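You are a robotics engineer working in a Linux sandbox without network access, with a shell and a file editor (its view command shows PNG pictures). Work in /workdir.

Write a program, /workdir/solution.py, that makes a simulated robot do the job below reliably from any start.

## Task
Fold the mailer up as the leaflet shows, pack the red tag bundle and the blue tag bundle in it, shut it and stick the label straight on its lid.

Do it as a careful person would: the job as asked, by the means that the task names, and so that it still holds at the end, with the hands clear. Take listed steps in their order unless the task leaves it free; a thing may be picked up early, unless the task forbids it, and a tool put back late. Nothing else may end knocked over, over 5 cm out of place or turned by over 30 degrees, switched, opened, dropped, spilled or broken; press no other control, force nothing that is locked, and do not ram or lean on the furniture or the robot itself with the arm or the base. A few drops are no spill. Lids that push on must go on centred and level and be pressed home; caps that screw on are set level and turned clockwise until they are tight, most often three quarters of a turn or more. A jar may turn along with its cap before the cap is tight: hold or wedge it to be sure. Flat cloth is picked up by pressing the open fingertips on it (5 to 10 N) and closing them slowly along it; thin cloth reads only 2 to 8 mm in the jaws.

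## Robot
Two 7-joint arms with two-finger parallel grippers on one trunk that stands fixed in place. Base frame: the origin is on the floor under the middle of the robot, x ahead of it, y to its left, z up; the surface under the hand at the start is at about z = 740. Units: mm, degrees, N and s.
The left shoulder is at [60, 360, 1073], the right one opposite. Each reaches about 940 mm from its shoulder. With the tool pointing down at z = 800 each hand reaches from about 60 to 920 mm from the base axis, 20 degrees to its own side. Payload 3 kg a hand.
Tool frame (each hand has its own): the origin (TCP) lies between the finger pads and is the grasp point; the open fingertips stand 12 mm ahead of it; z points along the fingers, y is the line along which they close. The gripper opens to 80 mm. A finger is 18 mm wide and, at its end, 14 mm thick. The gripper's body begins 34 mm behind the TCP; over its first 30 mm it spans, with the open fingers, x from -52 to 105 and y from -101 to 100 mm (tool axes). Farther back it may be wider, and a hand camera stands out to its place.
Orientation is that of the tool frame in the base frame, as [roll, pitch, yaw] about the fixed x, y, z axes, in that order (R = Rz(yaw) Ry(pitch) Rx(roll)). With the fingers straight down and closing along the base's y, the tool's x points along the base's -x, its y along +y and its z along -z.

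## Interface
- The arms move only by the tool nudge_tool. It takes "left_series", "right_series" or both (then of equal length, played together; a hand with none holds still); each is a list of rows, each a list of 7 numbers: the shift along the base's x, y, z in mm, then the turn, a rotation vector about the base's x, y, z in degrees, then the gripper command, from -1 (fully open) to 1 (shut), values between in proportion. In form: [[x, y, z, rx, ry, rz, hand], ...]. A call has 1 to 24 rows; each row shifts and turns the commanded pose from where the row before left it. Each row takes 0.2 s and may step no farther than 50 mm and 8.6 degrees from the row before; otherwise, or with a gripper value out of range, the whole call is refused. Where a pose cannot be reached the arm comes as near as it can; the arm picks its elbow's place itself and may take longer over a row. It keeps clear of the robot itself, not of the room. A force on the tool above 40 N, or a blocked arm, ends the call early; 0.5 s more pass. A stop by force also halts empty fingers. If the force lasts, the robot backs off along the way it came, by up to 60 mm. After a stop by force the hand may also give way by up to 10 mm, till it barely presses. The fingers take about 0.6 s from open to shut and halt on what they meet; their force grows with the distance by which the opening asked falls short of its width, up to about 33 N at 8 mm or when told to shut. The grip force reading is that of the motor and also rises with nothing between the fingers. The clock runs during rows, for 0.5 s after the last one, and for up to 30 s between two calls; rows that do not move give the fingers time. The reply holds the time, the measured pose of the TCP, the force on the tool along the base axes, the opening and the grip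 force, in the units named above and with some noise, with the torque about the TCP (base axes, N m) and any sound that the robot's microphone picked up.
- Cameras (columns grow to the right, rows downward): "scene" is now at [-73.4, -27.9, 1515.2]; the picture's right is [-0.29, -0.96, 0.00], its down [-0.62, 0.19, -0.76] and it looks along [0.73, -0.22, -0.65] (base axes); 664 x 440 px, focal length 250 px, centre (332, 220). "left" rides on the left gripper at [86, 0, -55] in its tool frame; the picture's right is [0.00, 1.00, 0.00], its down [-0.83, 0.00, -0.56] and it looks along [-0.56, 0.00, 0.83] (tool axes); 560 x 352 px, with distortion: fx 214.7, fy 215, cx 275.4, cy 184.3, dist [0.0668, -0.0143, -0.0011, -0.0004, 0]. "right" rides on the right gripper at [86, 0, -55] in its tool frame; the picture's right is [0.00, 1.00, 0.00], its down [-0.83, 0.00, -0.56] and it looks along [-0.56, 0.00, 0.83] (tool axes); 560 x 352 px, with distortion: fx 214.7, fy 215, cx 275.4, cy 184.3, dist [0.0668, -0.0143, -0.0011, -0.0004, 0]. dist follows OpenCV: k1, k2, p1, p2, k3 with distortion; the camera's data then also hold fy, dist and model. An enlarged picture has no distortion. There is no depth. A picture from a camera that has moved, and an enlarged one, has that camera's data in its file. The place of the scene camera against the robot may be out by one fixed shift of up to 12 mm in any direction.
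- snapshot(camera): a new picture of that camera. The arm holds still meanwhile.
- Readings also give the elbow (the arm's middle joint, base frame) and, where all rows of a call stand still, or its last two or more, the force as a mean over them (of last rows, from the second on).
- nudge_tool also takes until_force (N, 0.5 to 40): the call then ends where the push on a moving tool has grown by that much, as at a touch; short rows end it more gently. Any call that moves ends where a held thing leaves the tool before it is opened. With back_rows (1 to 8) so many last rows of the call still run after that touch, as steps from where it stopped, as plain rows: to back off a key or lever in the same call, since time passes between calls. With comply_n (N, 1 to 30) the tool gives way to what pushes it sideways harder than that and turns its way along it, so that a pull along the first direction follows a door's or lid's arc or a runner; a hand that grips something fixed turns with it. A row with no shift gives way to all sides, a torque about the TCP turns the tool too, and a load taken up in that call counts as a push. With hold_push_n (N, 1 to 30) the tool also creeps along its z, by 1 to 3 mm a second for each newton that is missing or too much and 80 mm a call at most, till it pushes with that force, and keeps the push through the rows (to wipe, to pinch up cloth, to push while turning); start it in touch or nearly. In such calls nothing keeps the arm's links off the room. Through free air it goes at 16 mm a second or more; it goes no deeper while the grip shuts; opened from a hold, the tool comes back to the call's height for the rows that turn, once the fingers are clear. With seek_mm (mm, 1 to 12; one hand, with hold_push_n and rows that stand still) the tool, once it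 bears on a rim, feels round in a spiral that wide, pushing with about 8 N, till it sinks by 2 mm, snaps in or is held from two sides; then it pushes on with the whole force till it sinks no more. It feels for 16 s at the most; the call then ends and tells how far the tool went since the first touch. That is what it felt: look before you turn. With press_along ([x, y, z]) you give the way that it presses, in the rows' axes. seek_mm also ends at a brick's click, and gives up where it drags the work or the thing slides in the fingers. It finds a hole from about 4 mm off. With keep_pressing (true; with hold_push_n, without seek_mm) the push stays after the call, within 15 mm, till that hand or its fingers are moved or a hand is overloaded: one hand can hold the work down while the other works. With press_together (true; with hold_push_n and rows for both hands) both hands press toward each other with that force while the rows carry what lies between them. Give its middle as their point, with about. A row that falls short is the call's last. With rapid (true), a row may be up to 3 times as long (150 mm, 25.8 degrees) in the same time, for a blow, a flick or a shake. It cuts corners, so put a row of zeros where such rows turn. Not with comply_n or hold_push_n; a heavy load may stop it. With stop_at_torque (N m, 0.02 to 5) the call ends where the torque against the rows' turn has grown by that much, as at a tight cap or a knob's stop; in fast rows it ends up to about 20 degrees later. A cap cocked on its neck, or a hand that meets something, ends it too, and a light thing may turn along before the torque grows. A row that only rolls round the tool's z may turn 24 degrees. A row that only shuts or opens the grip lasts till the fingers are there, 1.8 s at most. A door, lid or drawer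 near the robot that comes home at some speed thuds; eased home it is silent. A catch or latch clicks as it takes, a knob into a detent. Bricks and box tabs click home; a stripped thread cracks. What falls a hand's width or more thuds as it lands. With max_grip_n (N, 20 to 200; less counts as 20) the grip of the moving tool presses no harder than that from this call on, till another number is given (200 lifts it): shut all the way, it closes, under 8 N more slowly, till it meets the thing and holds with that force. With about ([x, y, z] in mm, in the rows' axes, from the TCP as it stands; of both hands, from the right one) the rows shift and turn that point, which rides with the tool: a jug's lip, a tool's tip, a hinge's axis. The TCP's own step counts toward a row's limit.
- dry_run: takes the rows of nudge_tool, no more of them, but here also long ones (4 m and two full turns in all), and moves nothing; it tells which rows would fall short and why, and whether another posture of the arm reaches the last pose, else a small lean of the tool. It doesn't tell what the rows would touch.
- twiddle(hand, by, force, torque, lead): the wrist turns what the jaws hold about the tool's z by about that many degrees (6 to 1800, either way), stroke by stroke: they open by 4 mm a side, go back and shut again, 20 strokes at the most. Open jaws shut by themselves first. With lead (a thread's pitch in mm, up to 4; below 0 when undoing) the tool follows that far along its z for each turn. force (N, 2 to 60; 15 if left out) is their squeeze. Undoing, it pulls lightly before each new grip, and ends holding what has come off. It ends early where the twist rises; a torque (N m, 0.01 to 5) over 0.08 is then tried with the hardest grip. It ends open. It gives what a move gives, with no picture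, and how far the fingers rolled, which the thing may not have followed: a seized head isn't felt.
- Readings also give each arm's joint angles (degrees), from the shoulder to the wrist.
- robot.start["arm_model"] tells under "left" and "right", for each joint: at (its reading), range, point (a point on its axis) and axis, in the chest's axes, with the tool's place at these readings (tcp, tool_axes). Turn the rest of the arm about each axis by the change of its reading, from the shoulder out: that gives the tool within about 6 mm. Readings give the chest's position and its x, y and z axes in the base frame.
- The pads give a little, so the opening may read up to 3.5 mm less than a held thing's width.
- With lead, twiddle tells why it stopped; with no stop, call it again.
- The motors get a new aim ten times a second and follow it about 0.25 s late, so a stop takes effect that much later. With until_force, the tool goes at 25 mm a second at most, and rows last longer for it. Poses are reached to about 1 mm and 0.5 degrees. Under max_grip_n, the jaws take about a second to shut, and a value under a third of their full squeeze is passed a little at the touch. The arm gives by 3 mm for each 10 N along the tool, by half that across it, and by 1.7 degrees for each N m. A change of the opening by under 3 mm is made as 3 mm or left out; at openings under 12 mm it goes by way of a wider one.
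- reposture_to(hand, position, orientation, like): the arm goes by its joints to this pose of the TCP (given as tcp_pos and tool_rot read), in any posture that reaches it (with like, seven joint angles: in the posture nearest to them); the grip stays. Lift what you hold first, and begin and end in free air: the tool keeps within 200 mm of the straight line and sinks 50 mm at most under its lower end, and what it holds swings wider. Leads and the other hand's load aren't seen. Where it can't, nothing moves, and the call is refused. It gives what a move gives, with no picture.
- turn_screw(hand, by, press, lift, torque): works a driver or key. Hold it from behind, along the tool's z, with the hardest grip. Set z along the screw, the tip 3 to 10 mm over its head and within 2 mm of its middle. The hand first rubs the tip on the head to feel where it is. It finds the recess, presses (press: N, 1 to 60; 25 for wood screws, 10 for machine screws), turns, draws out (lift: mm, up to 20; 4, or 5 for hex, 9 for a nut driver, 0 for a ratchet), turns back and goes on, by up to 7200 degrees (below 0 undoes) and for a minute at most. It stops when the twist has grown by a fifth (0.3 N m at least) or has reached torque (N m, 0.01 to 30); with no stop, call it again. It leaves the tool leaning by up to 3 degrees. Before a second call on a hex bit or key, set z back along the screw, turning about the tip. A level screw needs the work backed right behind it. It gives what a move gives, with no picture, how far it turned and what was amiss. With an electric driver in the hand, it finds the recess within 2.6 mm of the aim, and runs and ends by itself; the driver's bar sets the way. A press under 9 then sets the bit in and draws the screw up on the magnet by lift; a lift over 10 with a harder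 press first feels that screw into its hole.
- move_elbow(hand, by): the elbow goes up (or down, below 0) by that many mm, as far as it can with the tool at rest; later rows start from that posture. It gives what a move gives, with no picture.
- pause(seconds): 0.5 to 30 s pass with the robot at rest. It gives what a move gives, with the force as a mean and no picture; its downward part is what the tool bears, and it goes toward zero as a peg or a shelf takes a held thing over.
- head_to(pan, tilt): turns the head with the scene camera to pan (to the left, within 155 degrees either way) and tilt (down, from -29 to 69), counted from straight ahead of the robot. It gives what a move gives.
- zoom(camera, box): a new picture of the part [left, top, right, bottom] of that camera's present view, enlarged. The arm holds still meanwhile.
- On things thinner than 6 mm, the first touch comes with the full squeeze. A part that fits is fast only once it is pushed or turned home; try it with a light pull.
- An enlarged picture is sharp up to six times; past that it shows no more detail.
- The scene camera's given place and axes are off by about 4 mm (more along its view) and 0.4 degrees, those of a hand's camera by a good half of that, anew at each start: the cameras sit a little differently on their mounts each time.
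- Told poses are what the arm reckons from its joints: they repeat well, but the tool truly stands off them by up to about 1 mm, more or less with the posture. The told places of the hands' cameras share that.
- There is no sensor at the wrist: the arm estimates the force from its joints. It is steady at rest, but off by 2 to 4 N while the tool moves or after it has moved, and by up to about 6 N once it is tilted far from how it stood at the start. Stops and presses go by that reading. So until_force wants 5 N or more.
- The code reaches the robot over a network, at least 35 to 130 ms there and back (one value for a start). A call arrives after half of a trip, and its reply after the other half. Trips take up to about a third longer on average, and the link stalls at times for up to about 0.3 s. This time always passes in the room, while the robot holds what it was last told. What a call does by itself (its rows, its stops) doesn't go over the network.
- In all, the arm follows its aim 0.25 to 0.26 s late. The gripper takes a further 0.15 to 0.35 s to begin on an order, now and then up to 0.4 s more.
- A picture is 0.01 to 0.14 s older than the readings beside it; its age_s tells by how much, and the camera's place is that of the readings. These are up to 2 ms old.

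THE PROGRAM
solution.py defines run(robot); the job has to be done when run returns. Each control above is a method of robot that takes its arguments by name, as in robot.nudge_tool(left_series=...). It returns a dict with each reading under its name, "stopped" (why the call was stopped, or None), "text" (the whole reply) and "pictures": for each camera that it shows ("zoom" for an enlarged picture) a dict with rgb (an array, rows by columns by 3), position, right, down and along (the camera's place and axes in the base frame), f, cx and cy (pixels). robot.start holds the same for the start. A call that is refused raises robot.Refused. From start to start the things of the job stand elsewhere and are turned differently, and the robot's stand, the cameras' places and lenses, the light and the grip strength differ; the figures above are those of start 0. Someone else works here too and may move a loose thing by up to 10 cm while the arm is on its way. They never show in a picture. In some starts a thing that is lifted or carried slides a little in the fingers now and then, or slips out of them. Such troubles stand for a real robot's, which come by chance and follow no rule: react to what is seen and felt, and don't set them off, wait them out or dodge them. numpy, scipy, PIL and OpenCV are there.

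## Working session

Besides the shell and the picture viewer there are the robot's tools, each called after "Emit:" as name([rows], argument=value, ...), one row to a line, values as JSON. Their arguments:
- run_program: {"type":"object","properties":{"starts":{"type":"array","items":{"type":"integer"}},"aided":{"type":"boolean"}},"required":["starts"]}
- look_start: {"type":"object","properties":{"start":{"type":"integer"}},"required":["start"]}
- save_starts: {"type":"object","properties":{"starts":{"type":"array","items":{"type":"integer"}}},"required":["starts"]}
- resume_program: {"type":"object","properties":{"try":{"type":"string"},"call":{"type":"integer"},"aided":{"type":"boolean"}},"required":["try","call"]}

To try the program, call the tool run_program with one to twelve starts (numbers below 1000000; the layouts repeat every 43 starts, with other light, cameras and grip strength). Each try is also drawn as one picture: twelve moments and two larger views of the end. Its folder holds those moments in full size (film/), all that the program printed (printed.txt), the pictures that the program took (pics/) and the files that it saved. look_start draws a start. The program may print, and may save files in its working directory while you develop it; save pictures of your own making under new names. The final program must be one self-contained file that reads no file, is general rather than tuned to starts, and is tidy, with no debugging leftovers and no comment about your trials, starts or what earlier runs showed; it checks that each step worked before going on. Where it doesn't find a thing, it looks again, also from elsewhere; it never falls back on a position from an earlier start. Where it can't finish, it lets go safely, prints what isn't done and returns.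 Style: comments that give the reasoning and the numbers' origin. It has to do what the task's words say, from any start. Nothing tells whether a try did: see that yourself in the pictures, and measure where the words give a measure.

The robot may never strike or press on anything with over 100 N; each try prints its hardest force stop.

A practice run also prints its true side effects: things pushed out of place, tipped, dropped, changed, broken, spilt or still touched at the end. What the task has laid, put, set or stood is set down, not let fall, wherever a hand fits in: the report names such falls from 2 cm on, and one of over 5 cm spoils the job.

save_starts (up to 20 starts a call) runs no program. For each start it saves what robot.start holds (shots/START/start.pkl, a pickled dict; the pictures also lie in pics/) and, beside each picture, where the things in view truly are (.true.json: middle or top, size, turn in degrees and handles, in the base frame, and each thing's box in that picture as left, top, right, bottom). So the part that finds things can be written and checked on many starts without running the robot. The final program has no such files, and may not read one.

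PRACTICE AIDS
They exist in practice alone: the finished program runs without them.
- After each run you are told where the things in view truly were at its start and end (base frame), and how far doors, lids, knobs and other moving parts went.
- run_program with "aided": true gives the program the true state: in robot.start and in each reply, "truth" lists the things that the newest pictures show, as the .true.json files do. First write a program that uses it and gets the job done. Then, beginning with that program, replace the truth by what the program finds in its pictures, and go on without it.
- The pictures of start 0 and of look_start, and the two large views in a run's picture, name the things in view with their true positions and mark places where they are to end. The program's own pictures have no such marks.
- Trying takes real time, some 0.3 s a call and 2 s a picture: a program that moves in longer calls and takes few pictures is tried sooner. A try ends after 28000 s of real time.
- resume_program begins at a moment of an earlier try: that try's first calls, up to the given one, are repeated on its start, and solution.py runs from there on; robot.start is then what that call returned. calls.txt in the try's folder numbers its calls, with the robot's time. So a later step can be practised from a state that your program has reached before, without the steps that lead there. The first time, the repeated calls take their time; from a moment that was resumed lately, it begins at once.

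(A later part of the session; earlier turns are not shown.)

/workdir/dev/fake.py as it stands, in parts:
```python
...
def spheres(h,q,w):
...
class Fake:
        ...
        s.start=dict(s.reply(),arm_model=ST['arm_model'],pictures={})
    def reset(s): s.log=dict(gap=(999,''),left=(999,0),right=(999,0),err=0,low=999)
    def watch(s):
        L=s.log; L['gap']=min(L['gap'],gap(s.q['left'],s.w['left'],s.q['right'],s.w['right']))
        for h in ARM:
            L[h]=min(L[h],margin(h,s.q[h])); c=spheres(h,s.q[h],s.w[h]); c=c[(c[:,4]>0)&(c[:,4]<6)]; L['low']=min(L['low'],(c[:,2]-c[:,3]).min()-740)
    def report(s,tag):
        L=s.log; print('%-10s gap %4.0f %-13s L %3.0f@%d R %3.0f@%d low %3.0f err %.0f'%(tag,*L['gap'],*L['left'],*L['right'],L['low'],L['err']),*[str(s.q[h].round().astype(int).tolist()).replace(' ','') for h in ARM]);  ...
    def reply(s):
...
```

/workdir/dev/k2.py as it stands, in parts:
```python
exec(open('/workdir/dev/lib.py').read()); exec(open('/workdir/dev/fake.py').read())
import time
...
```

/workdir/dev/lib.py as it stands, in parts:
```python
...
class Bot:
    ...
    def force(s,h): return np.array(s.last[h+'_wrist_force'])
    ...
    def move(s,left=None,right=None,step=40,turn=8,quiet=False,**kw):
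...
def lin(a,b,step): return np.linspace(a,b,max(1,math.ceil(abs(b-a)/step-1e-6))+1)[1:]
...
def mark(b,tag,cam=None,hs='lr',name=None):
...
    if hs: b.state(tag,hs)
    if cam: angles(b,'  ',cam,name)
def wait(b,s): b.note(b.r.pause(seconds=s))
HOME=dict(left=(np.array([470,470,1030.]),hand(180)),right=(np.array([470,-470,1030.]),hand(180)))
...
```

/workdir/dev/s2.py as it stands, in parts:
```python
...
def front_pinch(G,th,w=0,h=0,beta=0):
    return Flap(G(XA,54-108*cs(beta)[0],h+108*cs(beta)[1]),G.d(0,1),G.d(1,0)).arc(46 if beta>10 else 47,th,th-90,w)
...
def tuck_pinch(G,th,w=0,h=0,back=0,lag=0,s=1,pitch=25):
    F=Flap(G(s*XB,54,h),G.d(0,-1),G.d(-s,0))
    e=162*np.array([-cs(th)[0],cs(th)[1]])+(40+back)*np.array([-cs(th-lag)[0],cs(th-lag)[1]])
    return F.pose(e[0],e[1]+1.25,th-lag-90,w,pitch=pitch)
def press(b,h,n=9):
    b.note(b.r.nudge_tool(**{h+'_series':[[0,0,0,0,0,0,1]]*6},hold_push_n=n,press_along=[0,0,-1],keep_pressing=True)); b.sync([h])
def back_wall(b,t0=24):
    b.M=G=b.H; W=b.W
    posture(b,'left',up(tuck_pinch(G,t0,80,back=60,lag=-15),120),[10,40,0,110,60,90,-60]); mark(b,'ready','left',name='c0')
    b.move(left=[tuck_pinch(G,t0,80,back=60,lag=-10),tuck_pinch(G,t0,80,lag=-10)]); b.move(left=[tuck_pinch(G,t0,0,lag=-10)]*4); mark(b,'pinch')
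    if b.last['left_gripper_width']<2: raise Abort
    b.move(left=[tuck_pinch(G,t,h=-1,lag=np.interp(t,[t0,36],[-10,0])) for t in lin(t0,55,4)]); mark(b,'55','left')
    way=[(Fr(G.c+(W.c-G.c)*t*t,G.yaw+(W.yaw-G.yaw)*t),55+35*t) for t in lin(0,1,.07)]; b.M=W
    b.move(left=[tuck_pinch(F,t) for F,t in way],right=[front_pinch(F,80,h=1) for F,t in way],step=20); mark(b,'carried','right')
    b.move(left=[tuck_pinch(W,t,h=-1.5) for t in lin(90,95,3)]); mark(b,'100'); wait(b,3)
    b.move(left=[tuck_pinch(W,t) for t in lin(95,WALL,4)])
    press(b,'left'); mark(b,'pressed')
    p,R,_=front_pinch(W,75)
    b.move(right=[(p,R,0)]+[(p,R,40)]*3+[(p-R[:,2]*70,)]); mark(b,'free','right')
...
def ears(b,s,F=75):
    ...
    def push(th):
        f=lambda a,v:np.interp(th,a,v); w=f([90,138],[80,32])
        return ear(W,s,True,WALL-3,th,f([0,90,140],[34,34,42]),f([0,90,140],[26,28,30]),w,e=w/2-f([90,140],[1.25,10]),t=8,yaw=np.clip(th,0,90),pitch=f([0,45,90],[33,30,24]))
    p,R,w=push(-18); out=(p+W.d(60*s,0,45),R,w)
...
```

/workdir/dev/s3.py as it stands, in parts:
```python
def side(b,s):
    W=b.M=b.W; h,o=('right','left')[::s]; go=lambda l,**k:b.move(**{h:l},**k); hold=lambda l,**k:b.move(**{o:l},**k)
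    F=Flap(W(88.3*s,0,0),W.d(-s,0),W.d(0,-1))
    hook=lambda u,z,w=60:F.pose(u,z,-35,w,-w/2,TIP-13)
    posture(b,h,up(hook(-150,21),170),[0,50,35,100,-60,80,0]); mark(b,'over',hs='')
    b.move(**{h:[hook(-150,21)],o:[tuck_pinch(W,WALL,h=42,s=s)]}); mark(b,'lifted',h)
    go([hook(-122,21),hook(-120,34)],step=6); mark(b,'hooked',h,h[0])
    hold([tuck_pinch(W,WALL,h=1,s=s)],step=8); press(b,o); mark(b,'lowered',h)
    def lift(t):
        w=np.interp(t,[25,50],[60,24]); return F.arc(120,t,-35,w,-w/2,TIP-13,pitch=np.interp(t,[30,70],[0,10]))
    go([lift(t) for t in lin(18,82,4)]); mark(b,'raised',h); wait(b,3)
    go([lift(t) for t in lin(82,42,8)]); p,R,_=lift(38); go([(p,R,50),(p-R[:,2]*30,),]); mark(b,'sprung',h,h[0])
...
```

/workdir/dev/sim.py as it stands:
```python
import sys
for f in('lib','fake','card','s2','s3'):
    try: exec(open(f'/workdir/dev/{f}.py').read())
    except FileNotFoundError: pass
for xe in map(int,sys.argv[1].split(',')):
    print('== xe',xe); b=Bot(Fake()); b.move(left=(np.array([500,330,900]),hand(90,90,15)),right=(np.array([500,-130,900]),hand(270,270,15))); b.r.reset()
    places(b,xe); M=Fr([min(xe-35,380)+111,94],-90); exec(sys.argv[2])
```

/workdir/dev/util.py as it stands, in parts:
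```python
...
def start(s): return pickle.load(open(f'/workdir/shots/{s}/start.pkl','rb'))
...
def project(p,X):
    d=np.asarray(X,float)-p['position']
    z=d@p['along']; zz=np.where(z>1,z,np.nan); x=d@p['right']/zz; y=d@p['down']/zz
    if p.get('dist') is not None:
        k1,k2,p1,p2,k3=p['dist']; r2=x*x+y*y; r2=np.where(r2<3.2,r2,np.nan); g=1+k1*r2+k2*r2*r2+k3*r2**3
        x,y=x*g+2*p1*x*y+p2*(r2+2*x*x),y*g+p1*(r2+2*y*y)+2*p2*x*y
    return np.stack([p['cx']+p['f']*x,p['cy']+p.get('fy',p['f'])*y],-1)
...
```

Emit:
resume_program(try="056_start9", call=20, aided=true)

```text
start 9: the program ran to its end; ended at 182 s after 67 calls; force stops 0; side effects: order box flap is still touched; picture: runs/061_start9/film.png
truly, at the start (base frame, mm): mailer middle [561.0, -145.0, 741.0], turned -88.0 degrees; red tag bundle middle [630.0, 182.0, 748.0], turned -117.0 degrees; mailer inside top [565.0, -145.0, 743.0], turned -88.0 degrees; blue tag bundle middle [755.0, 134.0, 748.0], turned -159.0 degrees; label middle [728.0, -439.0, 815.0], turned -119.0 degrees; mailer right back ear middle [646.0, -251.0, 741.0], turned to 0.0 degrees (shut 90.0, open 0.0); mailer right wall top middle [566.0, -294.0, 741.0], turned to 0.0 degrees (shut 90.0, open 0.0); mailer right inner wall middle [567.0, -326.0, 741.0], turned to 0.0 degrees (shut 90.0, open 0.0); mailer right outer wall middle [565.0, -262.0, 741.0], turned to -0.0 degrees (shut 90.0, open 0.0); mailer right lid wing middle [728.0, -238.0, 741.0], turned to 0.0 degrees (shut 90.0, open 0.0); mailer right front ear middle [483.0, -257.0, 741.0], turned to -0.0 degrees (shut 90.0, open 0.0); mailer back wall middle [644.0, -143.0, 741.0], turned to -0.0 degrees (shut 90.0, open 0.0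); label feeder middle [764.0, -458.0, 777.0], turned -119.0 degrees; mailer lid middle [724.0, -140.0, 741.0], turned to -0.0 degrees (shut 90.0, open 0.0); mailer left inner wall middle [555.0, 35.0, 741.0], turned to 0.0 degrees (shut 90.0, open 0.0); mailer front wall middle [479.0, -148.0, 741.0], turned to 0.0 degrees (shut 90.0, open 0.0)
truly, at the end (base frame, mm): mailer middle [526.0, 25.0, 746.0], turned -72.0 degrees; red tag bundle middle [491.0, 378.0, 748.0], turned 90.0 degrees; mailer inside top [530.0, 26.0, 747.0], turned -72.0 degrees; blue tag bundle middle [490.0, 488.0, 748.0], turned 90.0 degrees; label middle [728.0, -439.0, 815.0], turned -119.0 degrees; mailer tuck flap middle [659.0, 68.0, 898.0], turned to 13.6 degrees (shut 90.0, open 0.0); mailer lid middle [639.0, 61.0, 824.0], turned to 33.9 degrees (shut 90.0, open 0.0); mailer left lid wing middle [609.0, 154.0, 824.0], turned to 0.1 degrees (shut 90.0, open 0.0); mailer right inner wall middle [582.0, -145.0, 757.0], turned to -1.2 degrees (shut 90.0, open 0.0); mailer right lid wing middle [669.0, -32.0, 825.0], turned to 0.0 degrees (shut 90.0, open 0.0); mailer right wall top middle [572.0, -117.0, 748.0], turned to 17.9 degrees (shut 90.0, open 0.0); mailer right back ear middle [613.0, -41.0, 776.0], turned to 79.3 degrees (shut 90.0, open 0.0); mailer right outer wall middle [563.0, -87.0, 746.0], turned to 1.0 degrees (shut 90.0, open 0.0); mailer back wall middle [600.0, 48.0, 758.0], turned to 40.1 degrees (shut 90.0, open 0.0); mailer left back ear middle [565.0, 151.0, 757.0], turned to -0.0 degrees (shut 90.0, open 0.0); mailer right front ear middle [500.0, -98.0, 776.0], turned to -1.4 degrees (shut 90.0, open 0.0)
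truly, parts that move: mailer right back ear turns from 90 (shut) to 0 (open) degrees: 0 at the start, 0 to 168.9 on the way, 79.3 at the end; mailer right wall top turns from 90 (shut) to 0 (open) degrees: 0 at the start, 0 to 17.9 on the way, 17.9 at the end; mailer right inner wall turns from 90 (shut) to 0 (open) degrees: 0 at the start, -1.2 to 12.1 on the way, -1.2 at the end; mailer right outer wall turns from 90 (shut) to 0 (open) degrees: -0 at the start, -0 to 2.5 on the way, 1 at the end; mailer right lid wing turns from 90 (shut) to 0 (open) degrees: 0 at the start, 0 to 0 on the way, 0 at the end; mailer right front ear turns from 90 (shut) to 0 (open) degrees: -0 at the start, -1.5 to -0 on the way, -1.4 at the end; mailer back wall turns from 90 (shut) to 0 (open) degrees: -0 at the start, -0 to 90 on the way, 40.1 at the end; mailer lid turns from 90 (shut) to 0 (open) degrees: -0 at the start, -0.3 to 41 on the way, 33.9 at the end
g40 | r 50.2,-62.0,48.8 e0.2,0.1,0.3 F4.0,-2.8,0.7 w2.8 g40
free l -45.5,76.3,199.5 e0.4,-0.0,-0.2 F-4.4,2.1,8.4 w2.8 g40 | r 49.8,-84.0,114.1 e-0.2,0.3,-0.2 F2.4,0.6,2.3 w39.8 g0
   BW=79 FW=72 L=5.7 TF=-0.7 @589,47,741 y-72 t0
behind l -44.9,76.2,199.1 e1.0,-0.1,-0.6 F-2.0,2.5,8.4 w2.8 g40 | r 122.4,31.7,37.5 e0.0,0.0,0.0 F0.9,0.8,0.7 w79.8 g0
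   BW=79 FW=72 L=6.0 @589,47,741 y-72 t0
back ear l -47.0,77.8,181.0 e-1.1,1.5,-18.7 F-4.1,6.1,2.0 w2.8 g40 | r 47.9,28.2,44.3 e0.2,-0.9,1.4 F3.5,-7.2,1.6 w31.6 g1
   BW=41 FW=71 L=38 RBE=169 ROW=2.3 TF=8.2 @544,38,746 y-71 t3
out r 70.9,-19.0,133.0 e-0.6,-0.5,-0.1 F1.3,2.3,1.5 w79.8 g0
   BW=43 FW=71 L=33 RBE=99 ROW=1.0 TF=7.4 @544,35,743 y-72 t1
pinch r 119.0,-61.9,39.0 e-1.0,-0.0,0.6 F0.5,-1.3,0.1 w0.0 g28
   BW=44 FW=68 L=32 RBE=99 RFE=-1.5 ROW=0.9 TF=7.7 @544,35,743 y-72 t1
front ear l -45.2,75.8,181.2 e0.8,-0.6,-18.5 F-1.8,0.2,2.6 w2.8 g40 | r 58.1,-38.6,44.2 e-0.9,0.4,0.9 F2.2,0.3,1.4 w0.0 g28
   BW=44 FW=68 L=32 RBE=100 RFE=-1.5 ROW=0.9 TF=7.9 @543,34,742 y-72 t1
ears l -45.1,75.5,181.0 e0.9,-0.8,-18.7 F-1.1,0.1,3.4 w2.8 g40 | r 89.1,-42.6,116.6 e-0.8,0.4,0.5 F1.3,0.1,-0.3 w30.0 g0
   BW=45 FW=68 L=31 RBE=79 RFE=-1.5 ROW=0.9 TF=8.2 @543,33,742 y-72 t0
lifted l -44.2,73.3,224.1 e0.8,-1.8,-20.0 F-0.7,0.1,-0.1 w2.8 g40 | r 212.7,-0.6,36.9 e-0.6,-0.6,-0.8 F-0.5,1.5,1.6 w60.0 g0
   BW=48 L=18 RBE=79 RFE=-1.5 ROW=0.8 TF=1.8 @569,42,757 y-72 t16
hooked r 183.9,-0.3,49.9 e0.5,-0.3,-0.8 F1.5,-1.4,-0.5 w60.2 g1
   BW=50 L=18 RBE=79 RFE=-1.5 RIW=5.2 ROW=2.4 RWT=5.8 TF=0.8 @572,45,757 y-72 t15
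lowered l -44.6,75.0,185.9 e0.0,0.0,0.0 F-2.6,2.7,7.4 w2.8 g40 | r 183.6,-0.3,49.8 e0.2,-0.3,-0.9 F1.1,-1.2,-1.1 w60.2 g1
   BW=50 L=37 RBE=79 RFE=-1.4 RIW=12 ROW=2.5 RWT=13 @563,37,743 y-71 t2
raised l -43.9,74.3,173.5 e0.7,-0.7,-12.4 F1.7,3.1,5.8 w2.8 g40 | r 95.1,-0.6,126.2 e0.2,-0.6,-0.3 F0.6,0.4,0.1 w24.4 g0
   BW=40 FW=68 L=41 RBE=79 RFE=-1.4 RIW=-1.2 RWT=18 TF=7.7 @539,29,746 y-72 t5
sprung r 183.0,-1.6,110.5 e0.1,-0.6,-0.5 F0.5,0.8,0.8 w50.4 g0
   BW=40 L=40 RBE=79 RFE=-1.4 RIW=-1.2 RWT=18 TF=11 @530,26,749 y-72 t8
   ! ['the right forearm leant on something, up to 59 N', 'stopped in row 3 (right hand): the arm was blocked (forearm on something outside); the commanded pose is now the measured one']
ABORT l -42.6,73.1,170.1 e0.0,0.0,0.0 F0.8,1.1,3.4 w2.8 g40 | r 228.2,-4.4,120.2 e0.0,0.0,0.0 F-0.9,1.4,0.2 w50.4 g0
 l q[34, 25, -16, 113, 48, 42, -87] el[242, 263, 1327] r q[-53, 76, 74, 109, -51, 50, 20] el[310, -563, 1128]
```

```bash
cd /workdir; python3 - <<'E'
for f in('lib','fake'): exec(open(f'/workdir/dev/{f}.py').read())
c=spheres('right',np.array([-53,76,74,109,-51,50,20.]),50); i=(c[:,1]-c[:,3]).argmin(); print(c[i],c[i,1]-c[i,3])
from util import *
ims=[]
for s in(0,9,34,39):
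    p=start(s)['pictures']['scene']; im=p['rgb'].copy()
    for y,col in((-550,(255,0,0)),(-650,(255,255,0)),(-750,(0,255,255))):
        for z in(0,740):
            u=project(p,[[x,y,z] for x in range(100,1300,50)])
            for a in u:
                if np.isfinite(a).all(): cv2.circle(im,(int(a[0]),int(a[1])),1,col,-1)
    ims.append(im)
Image.fromarray(np.vstack([np.hstack(ims[:2]),np.hstack(ims[2:])])).save('t.png')
E
```

```text
[ 244.5 -604.8 1149.4   68.     1. ] -672.8413954187799
```

View /workdir/t.png

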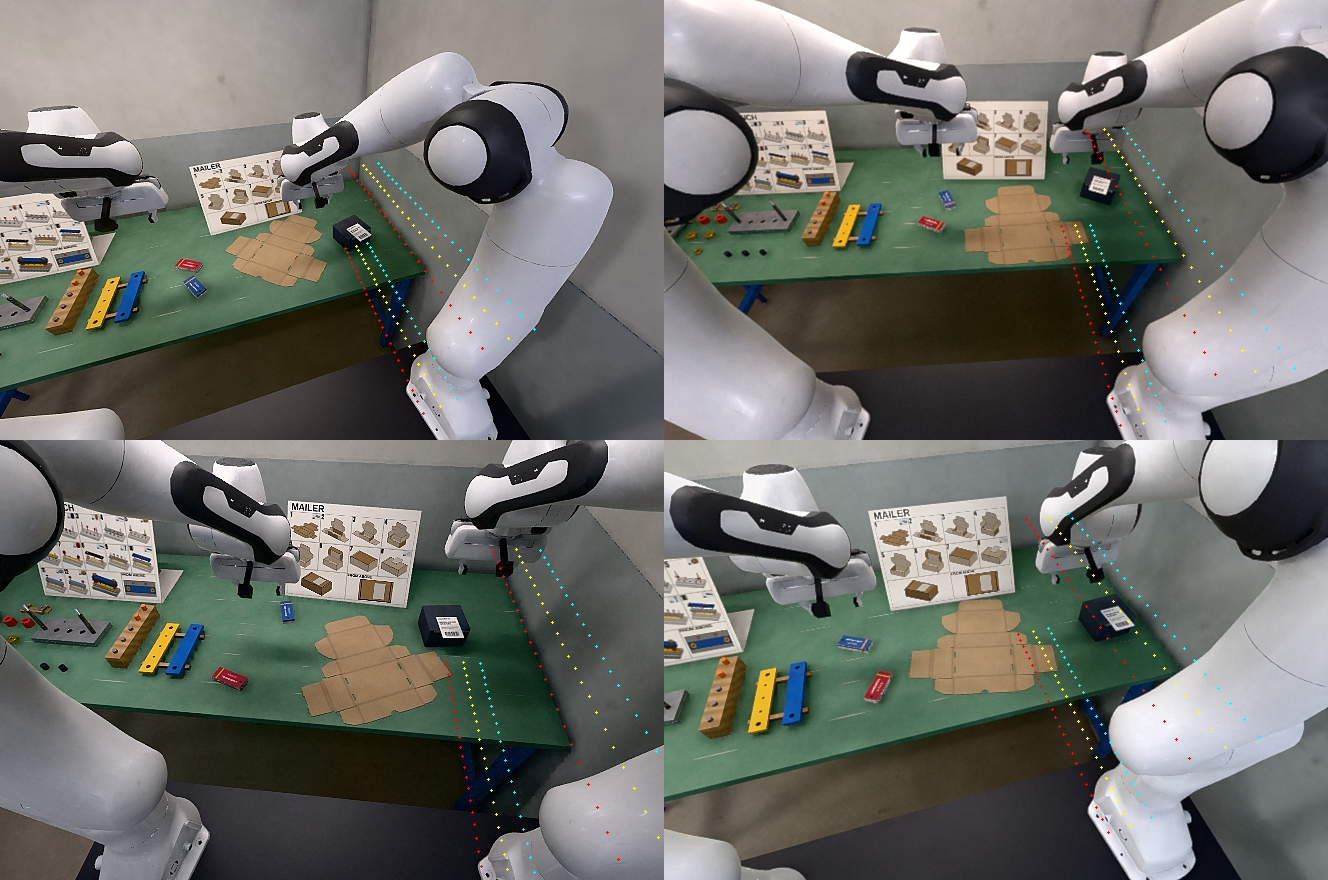

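```bash
cd /workdir; python3 - <<'E'
f='dev/fake.py'; s=open(f).read()
s=s.replace("err=0,low=999)","err=0,low=999,wall=999)").replace("c=spheres(h,s.q[h],s.w[h]); c=c[","c=spheres(h,s.q[h],s.w[h]); L['wall']=min(L['wall'],(c[:,1]-c[:,3]).min()+570); c=c[")
s=s.replace("low %3.0f err %.0f'%(tag,*L['gap'],*L['left'],*L['right'],L['low'],L['err'])","low %3.0f wall %3.0f e%.0f'%(tag,*L['gap'],*L['left'],*L['right'],L['low'],L['wall'],L['err'])")
open(f,'w').write(s)
f='dev/lib.py'; s=open(f).read()
s=s.replace("[470,-470,1030.]","[470,-370,1030.]")
open(f,'w').write(s)
f='dev/s2.py'; s=open(f).read()
a=s.index("def press"); e=s.index("def back_wall")
s=s[:a]+'''def press(b,h,n=7):
    for k in range(4):
        d=np.clip((n-b.force(h)[2])/3.3,-2,2)
        if abs(d)<.5: break
        b.move(**{h:[(b.cmd[h][0]-Z*d,),(None,),(None,)]})
'''+s[e:]
a=s.index("    b.move(left=[tuck_pinch(W,t,h=-1.5) for t in lin(90,95"); e=s.index("    press(b,'left'); mark(b,'pressed')")
s=s[:a]+'''    up_=lambda t:front_pinch(W,np.interp(t,[0,30],[80,58]),beta=t)
    b.move(right=[up_(t) for t in lin(0,52,4)],left=[tuck_pinch(W,88,h=-.5)]); mark(b,'over','right'); wait(b,4)
    b.move(right=[up_(t) for t in [*lin(52,3,5),*lin(3,0,.75)]],left=[tuck_pinch(W,WALL)]); mark(b,'back','right')
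'''+s[e:]
s=s.replace("WALL-3,th","WALL-1,th")
open(f,'w').write(s)
f='dev/s3.py'; s=open(f).read()
s=s.replace("[0,50,35,100,-60,80,0]","[5,40,10,110,-10,50,-10]")
open(f,'w').write(s)
E
python3 dev/sim.py 437 "front_wall(b,M); back_wall(b); ears(b,1); side(b,1); roll(b,1)"
```

```text
== xe 437
above      gap  124 hand/hand     L  26@4 R  33@4 low 216 wall 135 e0 [-15,53,50,75,-20,99,34] [0,10,53,139,-62,33,15]
held       gap   83 cam/hand      L  37@2 R  36@4 low  72 wall 135 e0 [-16,62,44,90,-27,77,36] [13,41,36,127,-99,39,40]
kink       gap   60 wrist/hand    L  37@2 R  41@8 low  72 wall 135 e0 [-16,62,44,90,-27,77,36] [1,25,45,126,-73,36,12]
pinch      gap   72 wrist/hand    L  37@2 R  41@8 low  72 wall 135 e0 [-16,62,44,90,-27,77,36] [3,26,44,128,-76,36,17]
let go     gap   75 cam/hand      L  37@2 R  41@8 low  72 wall 135 e0 [-71,6,60,119,-10,93,-6] [6,28,42,130,-83,36,26]
down       gap  278 hand/flange   L  55@4 R  40@8 low 120 wall 135 e0 [-71,6,60,119,-10,93,-6] [6,40,38,120,-80,35,16]
126        gap  268 hand/flange   L  55@4 R  29@2 low  96 wall 112 e0 [-71,6,60,119,-10,93,-6] [-3,70,53,81,-28,80,-38]
80         gap  268 hand/flange   L  55@4 R  33@2 low 106 wall 113 e0 [-71,6,60,119,-10,93,-6] [2,43,41,118,-64,36,-1]
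turned     gap  290 hand/flange   L  55@4 R  34@8 low 129 wall  28 e0 [-71,6,60,119,-10,93,-6] [-27,52,52,119,-64,34,-91]
ready      gap  262 finger/hand   L  48@4 R  39@8 low 129 wall  28 e0 [4,9,-10,126,67,65,-58] [-27,52,52,119,-64,34,-91]
pinch      gap  181 finger/hand   L  48@4 R  39@8 low 106 wall  28 e0 [4,29,-5,125,83,62,-76] [-27,52,52,119,-64,34,-91]
55         gap  145 finger/hand   L  39@4 R  39@8 low 116 wall  28 e0 [17,11,-2,135,79,36,-67] [-27,52,52,119,-64,34,-91]
carried    gap   58 hand/flange   L  37@8 R  34@8 low 129 wall  32 e0 [23,17,-1,121,39,32,-81] [-9,45,43,117,-65,32,-29]
over       gap   56 hand/hand     L  40@8 R  24@8 low 134 wall 110 e0 [22,18,-2,119,39,35,-81] [-4,32,35,120,-93,20,1]
back       gap   63 hand/hand     L  46@8 R  24@8 low 128 wall 115 e0 [21,20,-2,114,38,41,-80] [-7,44,40,117,-63,31,-30]
pressed    gap   75 hand/flange   L  45@8 R  36@8 low 128 wall 115 e0 [21,21,-2,114,39,40,-81] [-7,44,40,117,-63,31,-30]
free       gap   70 hand/hand     L  45@8 R  30@8 low 125 wall 108 e0 [21,21,-2,114,39,40,-81] [-12,31,45,127,-61,27,-28]
behind     gap   70 hand/hand     L  45@8 R  32@8 low  98 wall  32 e0 [21,21,-2,114,39,40,-81] [-17,62,45,92,-10,46,-87]
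back ear   gap   41 hand/flange   L  45@8 R  10@8 low  98 wall  54 e0 [21,21,-2,114,39,40,-81] [46,44,-12,107,11,14,11]
out        gap   42 hand/flange   L  45@8 R  11@8 low 116 wall 135 e0 [21,21,-2,114,39,40,-81] [26,25,6,124,8,11,-14]
pinch      gap   49 hand/hand     L  45@8 R  15@8 low 118 wall 135 e0 [21,21,-2,114,39,40,-81] [52,35,-19,125,35,12,76]
front ear  gap   72 hand/flange   L  45@8 R  17@8 low 119 wall 135 e0 [21,21,-2,114,39,40,-81] [33,36,0,119,-14,14,-20]
ears       gap   58 hand/hand     L  45@8 R  19@8 low 124 wall 135 e0 [21,21,-2,114,39,40,-81] [42,25,-11,124,4,20,20]
over       gap   58 hand/hand     L  45@8 R  25@8 low 196 wall  90 e0 [21,21,-2,114,39,40,-81] [-11,27,25,105,28,57,-23]
lifted     gap  191 hand/hand     L  46@8 R  48@8 low  96 wall  88 e0 [21,17,-3,113,35,45,-77] [-8,46,23,103,27,43,-31]
hooked     gap  189 finger/hand   L  50@8 R  46@8 low  96 wall  91 e0 [21,17,-3,113,35,45,-77] [-7,44,24,104,28,42,-29]
lowered    gap  174 finger/hand   L  46@8 R  47@8 low 109 wall 100 e0 [21,21,-2,114,39,41,-81] [-7,44,24,104,28,42,-29]
raised     gap   79 hand/hand     L  46@8 R  33@8 low 122 wall 103 e0 [21,21,-2,114,39,41,-81] [-4,34,32,114,38,28,-27]
sprung     gap   96 hand/hand     L  46@8 R  33@8 low 145 wall  98 e0 [21,21,-2,114,39,41,-81] [-8,36,26,108,30,43,-27]
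behind     gap  200 hand/hand     L  46@8 R  38@8 low 120 wall  75 e0 [21,21,-2,114,39,41,-81] [-12,40,23,111,30,33,-36]
upright    gap  115 hand/hand     L  46@8 R  33@8 low 121 wall  89 e0 [21,21,-2,114,39,41,-81] [-3,35,27,115,33,28,-25]
45         gap   66 hand/hand     L  46@8 R  29@8 low 165 wall 135 e0 [21,21,-2,114,39,41,-81] [19,32,11,115,14,25,-2]
90         gap   53 finger/hand   L  46@8 R  31@8 low 155 wall 135 e0 [21,21,-2,114,39,41,-81] [34,36,-2,109,0,31,15]
down       gap   54 hand/flange   L  46@8 R  33@8 low 119 wall 135 e0 [21,21,-2,114,39,41,-81] [34,41,-2,108,0,28,15]
near       gap   58 hand/flange   L  46@8 R  32@8 low 119 wall 135 e0 [21,21,-2,114,39,41,-81] [33,40,-2,109,0,27,13]
shut       gap   72 hand/flange   L  46@8 R  32@8 low 119 wall 135 e0 [21,21,-2,114,39,41,-81] [33,40,-2,109,0,27,13]
off        gap   39 hand/hand     L  46@8 R  33@8 low 119 wall 135 e0 [21,21,-2,114,39,41,-81] [33,30,-2,111,0,36,13]
```

```bash
cd /workdir; ls dev; cat dev/lib.py; cat dev/s1.py
```

```text
a1.py
a2.py
card.py
chain.py
e1.py
e2.py
e3.py
e4.py
e5.py
e6.py
e7.py
e8.py
e9.py
fake.py
geo.py
k1.py
k2.py
k3.py
k4.py
kin.py
lay.py
lib.py
mk.sh
mont.py
r.py
s1.py
s2.py
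s3.py
sim.py
util.py
import numpy as np, cv2, pickle, math
from PIL import Image
from scipy.spatial.transform import Rotation as Rot
np.set_printoptions(precision=1,suppress=True,linewidth=160)
def rot(axis,deg):
    a=np.asarray(axis,float); return Rot.from_rotvec(a/np.linalg.norm(a)*np.radians(deg)).as_matrix()
X,Y,Z=np.eye(3)
def frame(z,x):
    z=np.asarray(z,float); z=z/np.linalg.norm(z); x=np.asarray(x,float); x=x-z*(x@z); x/=np.linalg.norm(x)
    return np.column_stack([x,np.cross(z,x),z])
DOWN=frame(-Z,-X)
def gcmd(w): return float(np.clip(1-w/40,-1,1))
class Abort(SystemExit): pass
class Bot:
    def __init__(s,robot):
        s.r=robot; s.last=robot.start; s.T={}; s.n=0
        s.cmd={h:s.pose(h) for h in('left','right')}
        s.w={h:(0 if s.last[h+'_gripper_width']<8 else s.last[h+'_gripper_width']) for h in('left','right')}
        s.note(robot.start)
    def note(s,r):
        if 'left_tcp_pos' in r: s.last=r
        for x in r.get('truth',[]): s.T[x['name']]=x
        return r
    def pose(s,h):
        return np.array(s.last[h+'_tcp_pos'],float),Rot.from_euler('xyz',s.last[h+'_tool_rot'],degrees=True).as_matrix()
    def sync(s,hs=('left','right')):
        for h in hs: s.cmd[h]=s.pose(h)
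    def force(s,h): return np.array(s.last[h+'_wrist_force'])
    def rows(s,ways,step=40,turn=8):
        hs=list(ways); cur={h:(*s.cmd[h],s.w[h]) for h in hs}; out={h:[] for h in hs}
        for k in range(max(len(v) for v in ways.values())):
            d={}; n=1
            for h in hs:
                t=ways[h][min(k,len(ways[h])-1)]
                p=cur[h][0] if t[0] is None else np.array(t[0],float); R=cur[h][1] if len(t)<2 or t[1] is None else t[1]; w=cur[h][2] if len(t)<3 or t[2] is None else t[2]
                dp=p-cur[h][0]; dr=np.degrees(Rot.from_matrix(R@cur[h][1].T).as_rotvec())
                n=max(n,math.ceil(np.linalg.norm(dp)/step-1e-6),math.ceil(np.linalg.norm(dr)/turn-1e-6)); d[h]=(dp,dr,w); cur[h]=(p,R,w)
            for h in hs: out[h]+=[[*map(float,d[h][0]/n),*map(float,d[h][1]/n),gcmd(d[h][2])]]*n
        return out,cur
    def move(s,left=None,right=None,step=40,turn=8,quiet=False,**kw):
        ways={h:(v if isinstance(v,list) else [v]) for h,v in(('left',left),('right',right)) if v is not None}
        out,cur=s.rows(ways,step,turn); n=len(next(iter(out.values())))
        for i in range(0,n,24):
            r=s.note(s.r.nudge_tool(**{h+'_series':v[i:i+24] for h,v in out.items()},**kw))
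            odd=[l for l in r['text'].split('\n') if not any(l.startswith(a) for a in('time_s','stops so far','left_','right_','chest','head','left joints','right joints'))]
            if odd and not quiet: print('   !',[o[:110 if 'as was asked' in o else 500] for o in odd])
            bad=r['stopped'] or 'out of reach' in r['text']
            if bad: break
        for h in ways:
            s.w[h]=cur[h][2]; s.cmd[h]=cur[h][:2] if not bad else s.pose(h)
        if r['stopped']: s.cmd={h:s.pose(h) for h in s.cmd}
        if bad and 'until_force' not in kw and 'stop_at_torque' not in kw: s.state('ABORT'); s.joints(); raise Abort
        return r
    def state(s,tag='',hs='lr'):
        o=[]
        for h in('left','right'):
            p,R=s.pose(h); M=getattr(s,'M',None) or Fr([0,0],0); f=lambda v,n=0:','.join('%.*f'%(n,x) for x in v)
            if h[0] in hs: o.append('%s %s e%s F%s w%.1f g%.0f'%(h[0],f(M.inv(p),1),f(M.R.T@(p-s.cmd[h][0]),1),f(M.R.T@s.force(h),1),s.last[h+'_gripper_width'],s.last[h+'_gripper_force']))
        print(tag,' | '.join(o))
    def joints(s,tag=''):
        print(tag,*['%s q%s el%s'%(h[0],np.round(s.last[h+'_joint angles']).astype(int).tolist(),np.round(s.last[h+'_elbow']).astype(int).tolist()) for h in('left','right')])
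    def pic(s,name,cam='scene',box=None):
        r=s.r.zoom(camera=cam,box=[int(v) for v in box]) if box is not None else s.r.snapshot(camera=cam)
        s.note(r); s.fresh=r.get('truth',[]); p=r['pictures']['zoom' if box is not None else cam]
        if name:
            Image.fromarray(p['rgb']).save('p_'+name+'.png'); pickle.dump(p,open('p_'+name+'.pkl','wb'))
        return p
class Fr:
    def __init__(s,c,yaw): s.c=np.array([c[0],c[1],740.]); s.R=rot(Z,yaw); s.yaw=yaw
    def __call__(s,x,y,z): return s.c+s.R@np.array([x,y,z],float)
    def d(s,x,y,z=0): return s.R@np.array([x,y,z],float)
    def inv(s,p): return s.R.T@(np.asarray(p)-s.c)
def short(n): return ''.join(w[0] for w in n.split()[1:]).upper()
def angles(b,tag='',cam='scene',name=None,box=None):
    b.pic(name,cam,box)
    m=[x for x in b.fresh if x['name']=='mailer']
    print(tag,' '.join('%s=%.*f'%(short(x['name']),abs(x['now'])<10,x['now']) for x in sorted(b.fresh,key=lambda x:x['name']) if abs(x.get('now',0))>.6),m and '@%.0f,%.0f,%.0f y%.0f t%.0f'%(*m[0]['centre'],m[0]['yaw'],m[0]['tilt']))
def proj(p,Xw):
    d=np.asarray(Xw,float)-p['position']; z=d@p['along']
    return np.stack([p['cx']+p['f']*(d@p['right'])/z,p['cy']+p['f']*(d@p['down'])/z],-1)
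def view(b,name,c,r=220):
    p=b.r.start['pictures']['scene'] if 'scene' in b.r.start.get('pictures',{}) else None
    if p is None:
        if not hasattr(b,'sc'): b.sc=b.pic(None)
        p=b.sc
    u=proj(p,c); k=r*p['f']/np.linalg.norm(c-p['position'])
    angles(b,name,'scene',name,[u[0]-k,u[1]-k*.66,u[0]+k,u[1]+k*.66])
def tool(M,cam,lean=(1,0),deg=0):
    "tool down, camera toward cam (mailer axes), wrist leaning toward lean by deg"
    R=frame(-Z,M.d(*cam))
    return rot(np.cross(Z,M.d(*lean)),deg)@R
TIP=12.4
def cs(a): return np.array([np.cos(np.radians(a)),np.sin(np.radians(a))])
def lin(a,b,step): return np.linspace(a,b,max(1,math.ceil(abs(b-a)/step-1e-6))+1)[1:]
class Flap:
    "crease point c on the table, inward direction u, camera along cam; roll rho>0 leans the wrist inward"
    def __init__(s,c,u,cam): s.c=np.array(c,float); s.u=u; s.cam=cam; s.ax=np.cross(Z,u)
    def R(s,rho,pitch=0): return rot(s.ax,rho)@rot(np.cross(Z,s.cam),pitch)@frame(-Z,s.cam)
    def pose(s,u,h,rho,w,e=0,t=0,pitch=0):
        "the tool point (e along the closing line inward, t toward the tip) lies at (u,h)"
        Q=rot(s.ax,rho)
        return (s.c+s.u*u+Z*h-Q@(s.u*e-Z*t),s.R(rho,pitch),w)
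    def arc(s,r,th,rho,w,e=0,t=0,pitch=0):
        return s.pose(-r*cs(th)[0],1.25+r*cs(th)[1],rho,w,e,t,pitch)
def frame_of(b):
    m=b.T['mailer']; b.M=Fr(m['centre'],m['yaw']); return b.M
def up(t,d): return (t[0]+Z*d,)+tuple(t[1:])
def wrap(a): return (a+180)%360-180
def az(a): return np.array([*cs(a),0])
def hand(cam,lean=0,deg=0):
    "tool down, camera toward azimuth cam, wrist leaning by deg toward azimuth lean"
    return rot(np.cross(Z,az(lean)),deg)@frame(-Z,az(cam))
def reach(h,p,R):
    "distance from the shoulder to the wrist (719 at full stretch)"
    d=np.asarray(p)-207*R[:,2]-np.array([60,360 if h=='left' else -360,1073]); a=d@R[:,2]
    return np.hypot(a,np.sqrt(d@d-a*a)-88)
def posture(b,h,pose,like):
    p,R=pose[:2]
    r=b.note(b.r.reposture_to(hand=h,position=[float(v) for v in p],orientation=[float(v) for v in Rot.from_matrix(R).as_euler('xyz',degrees=True)],like=[float(v) for v in like]))
    b.sync([h])
    if r['stopped']: print('   ! posture',r['stopped']); raise Abort
def mark(b,tag,cam=None,hs='lr',name=None):
    if type(b.r).__name__=='Fake': return b.r.report(tag)
    if hs: b.state(tag,hs)
    if cam: angles(b,'  ',cam,name)
def wait(b,s): b.note(b.r.pause(seconds=s))
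HOME=dict(left=(np.array([470,470,1030.]),hand(180)),right=(np.array([470,-370,1030.]),hand(180)))
QH=dict(left=[-12,-10,0,140,0,50,-12],right=[-12,-10,0,140,0,50,-12])
def home(b,h): posture(b,h,HOME[h],QH[h])
def drag(b,goal,depth=2.5):
    RL,RR=hand(90,90,15),hand(270,270,15)
    for k in range(9):
        angles(b,'drag'); M=frame_of(b)
        turn=wrap(goal.yaw-M.yaw); c0=M(0,40,0); d=goal(0,40,0)-c0
        miss=(goal(44,-111,0)-M(44,-111,0))[0]
        if abs(turn)<7 and abs(miss)<7 and abs(d[1])<15: break
        da=np.clip(turn*1.25+8*np.sign(turn)*(abs(turn)>4),-70,70); n=np.linalg.norm(d); c1=c0+d*(1+min(.1*n+4,12)/n); r=105
        def at(s,z):
            c=c0+(c1-c0)*s; d=r*az(90+da*(s-.5))
            return (c+d+Z*z,RL,0),(c-d+Z*z,RR,0)
        def go(l,**kw): b.move(left=[x[0] for x in l],right=[x[1] for x in l],**kw)
        go([at(0,150)]); go([at(0,23)]*2); b.sync(); go([at(0,16.8-depth)]*2,step=3)
        n=max(np.linalg.norm(c1-c0)+abs(np.radians(da))*r,1)/8
        go([at(s,16.8-depth) for s in lin(0,1,1/n)]); b.state('end')
        go([at(1,25)],step=4); go([at(1,120)])
        b.move(left=(b.cmd['left'][0]+[0,120,30],),right=(b.cmd['right'][0]+[0,-120,30],))
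def edge_of(b):
    return {561:437,395:285,576:437,601:485}[round(b.T['mailer']['centre'][0])]
def park(b,xe):
    for n,y in(('red tag bundle',380),('blue tag bundle',490)):
        t=b.T[n]; p=np.array([*t['centre'][:2],740+17.]); a=180+(t['yaw']+90)%180-90-30
        a=a+30 if a+30>100 else a+210
        R=hand(a); q=np.array([xe+52,y,740+17.5]); R2=hand(90)
        b.move(left=[(p+Z*130,R,70),(p,R,70)]); b.move(left=[(p,R,0)]*5,max_grip_n=20); b.state('grip','l')
        b.move(left=[(p+Z*90,),(q+Z*90,R2),(q+Z*10,)]); b.move(left=[(q,),(q,R2,60),(q,),(q,)],step=5); b.move(left=(q+Z*130,),max_grip_n=200)
def run(robot):
    b=Bot(robot); xe=edge_of(b); park(b,xe); drag(b,Fr([min(xe-35,380)+111,94],-90))
```

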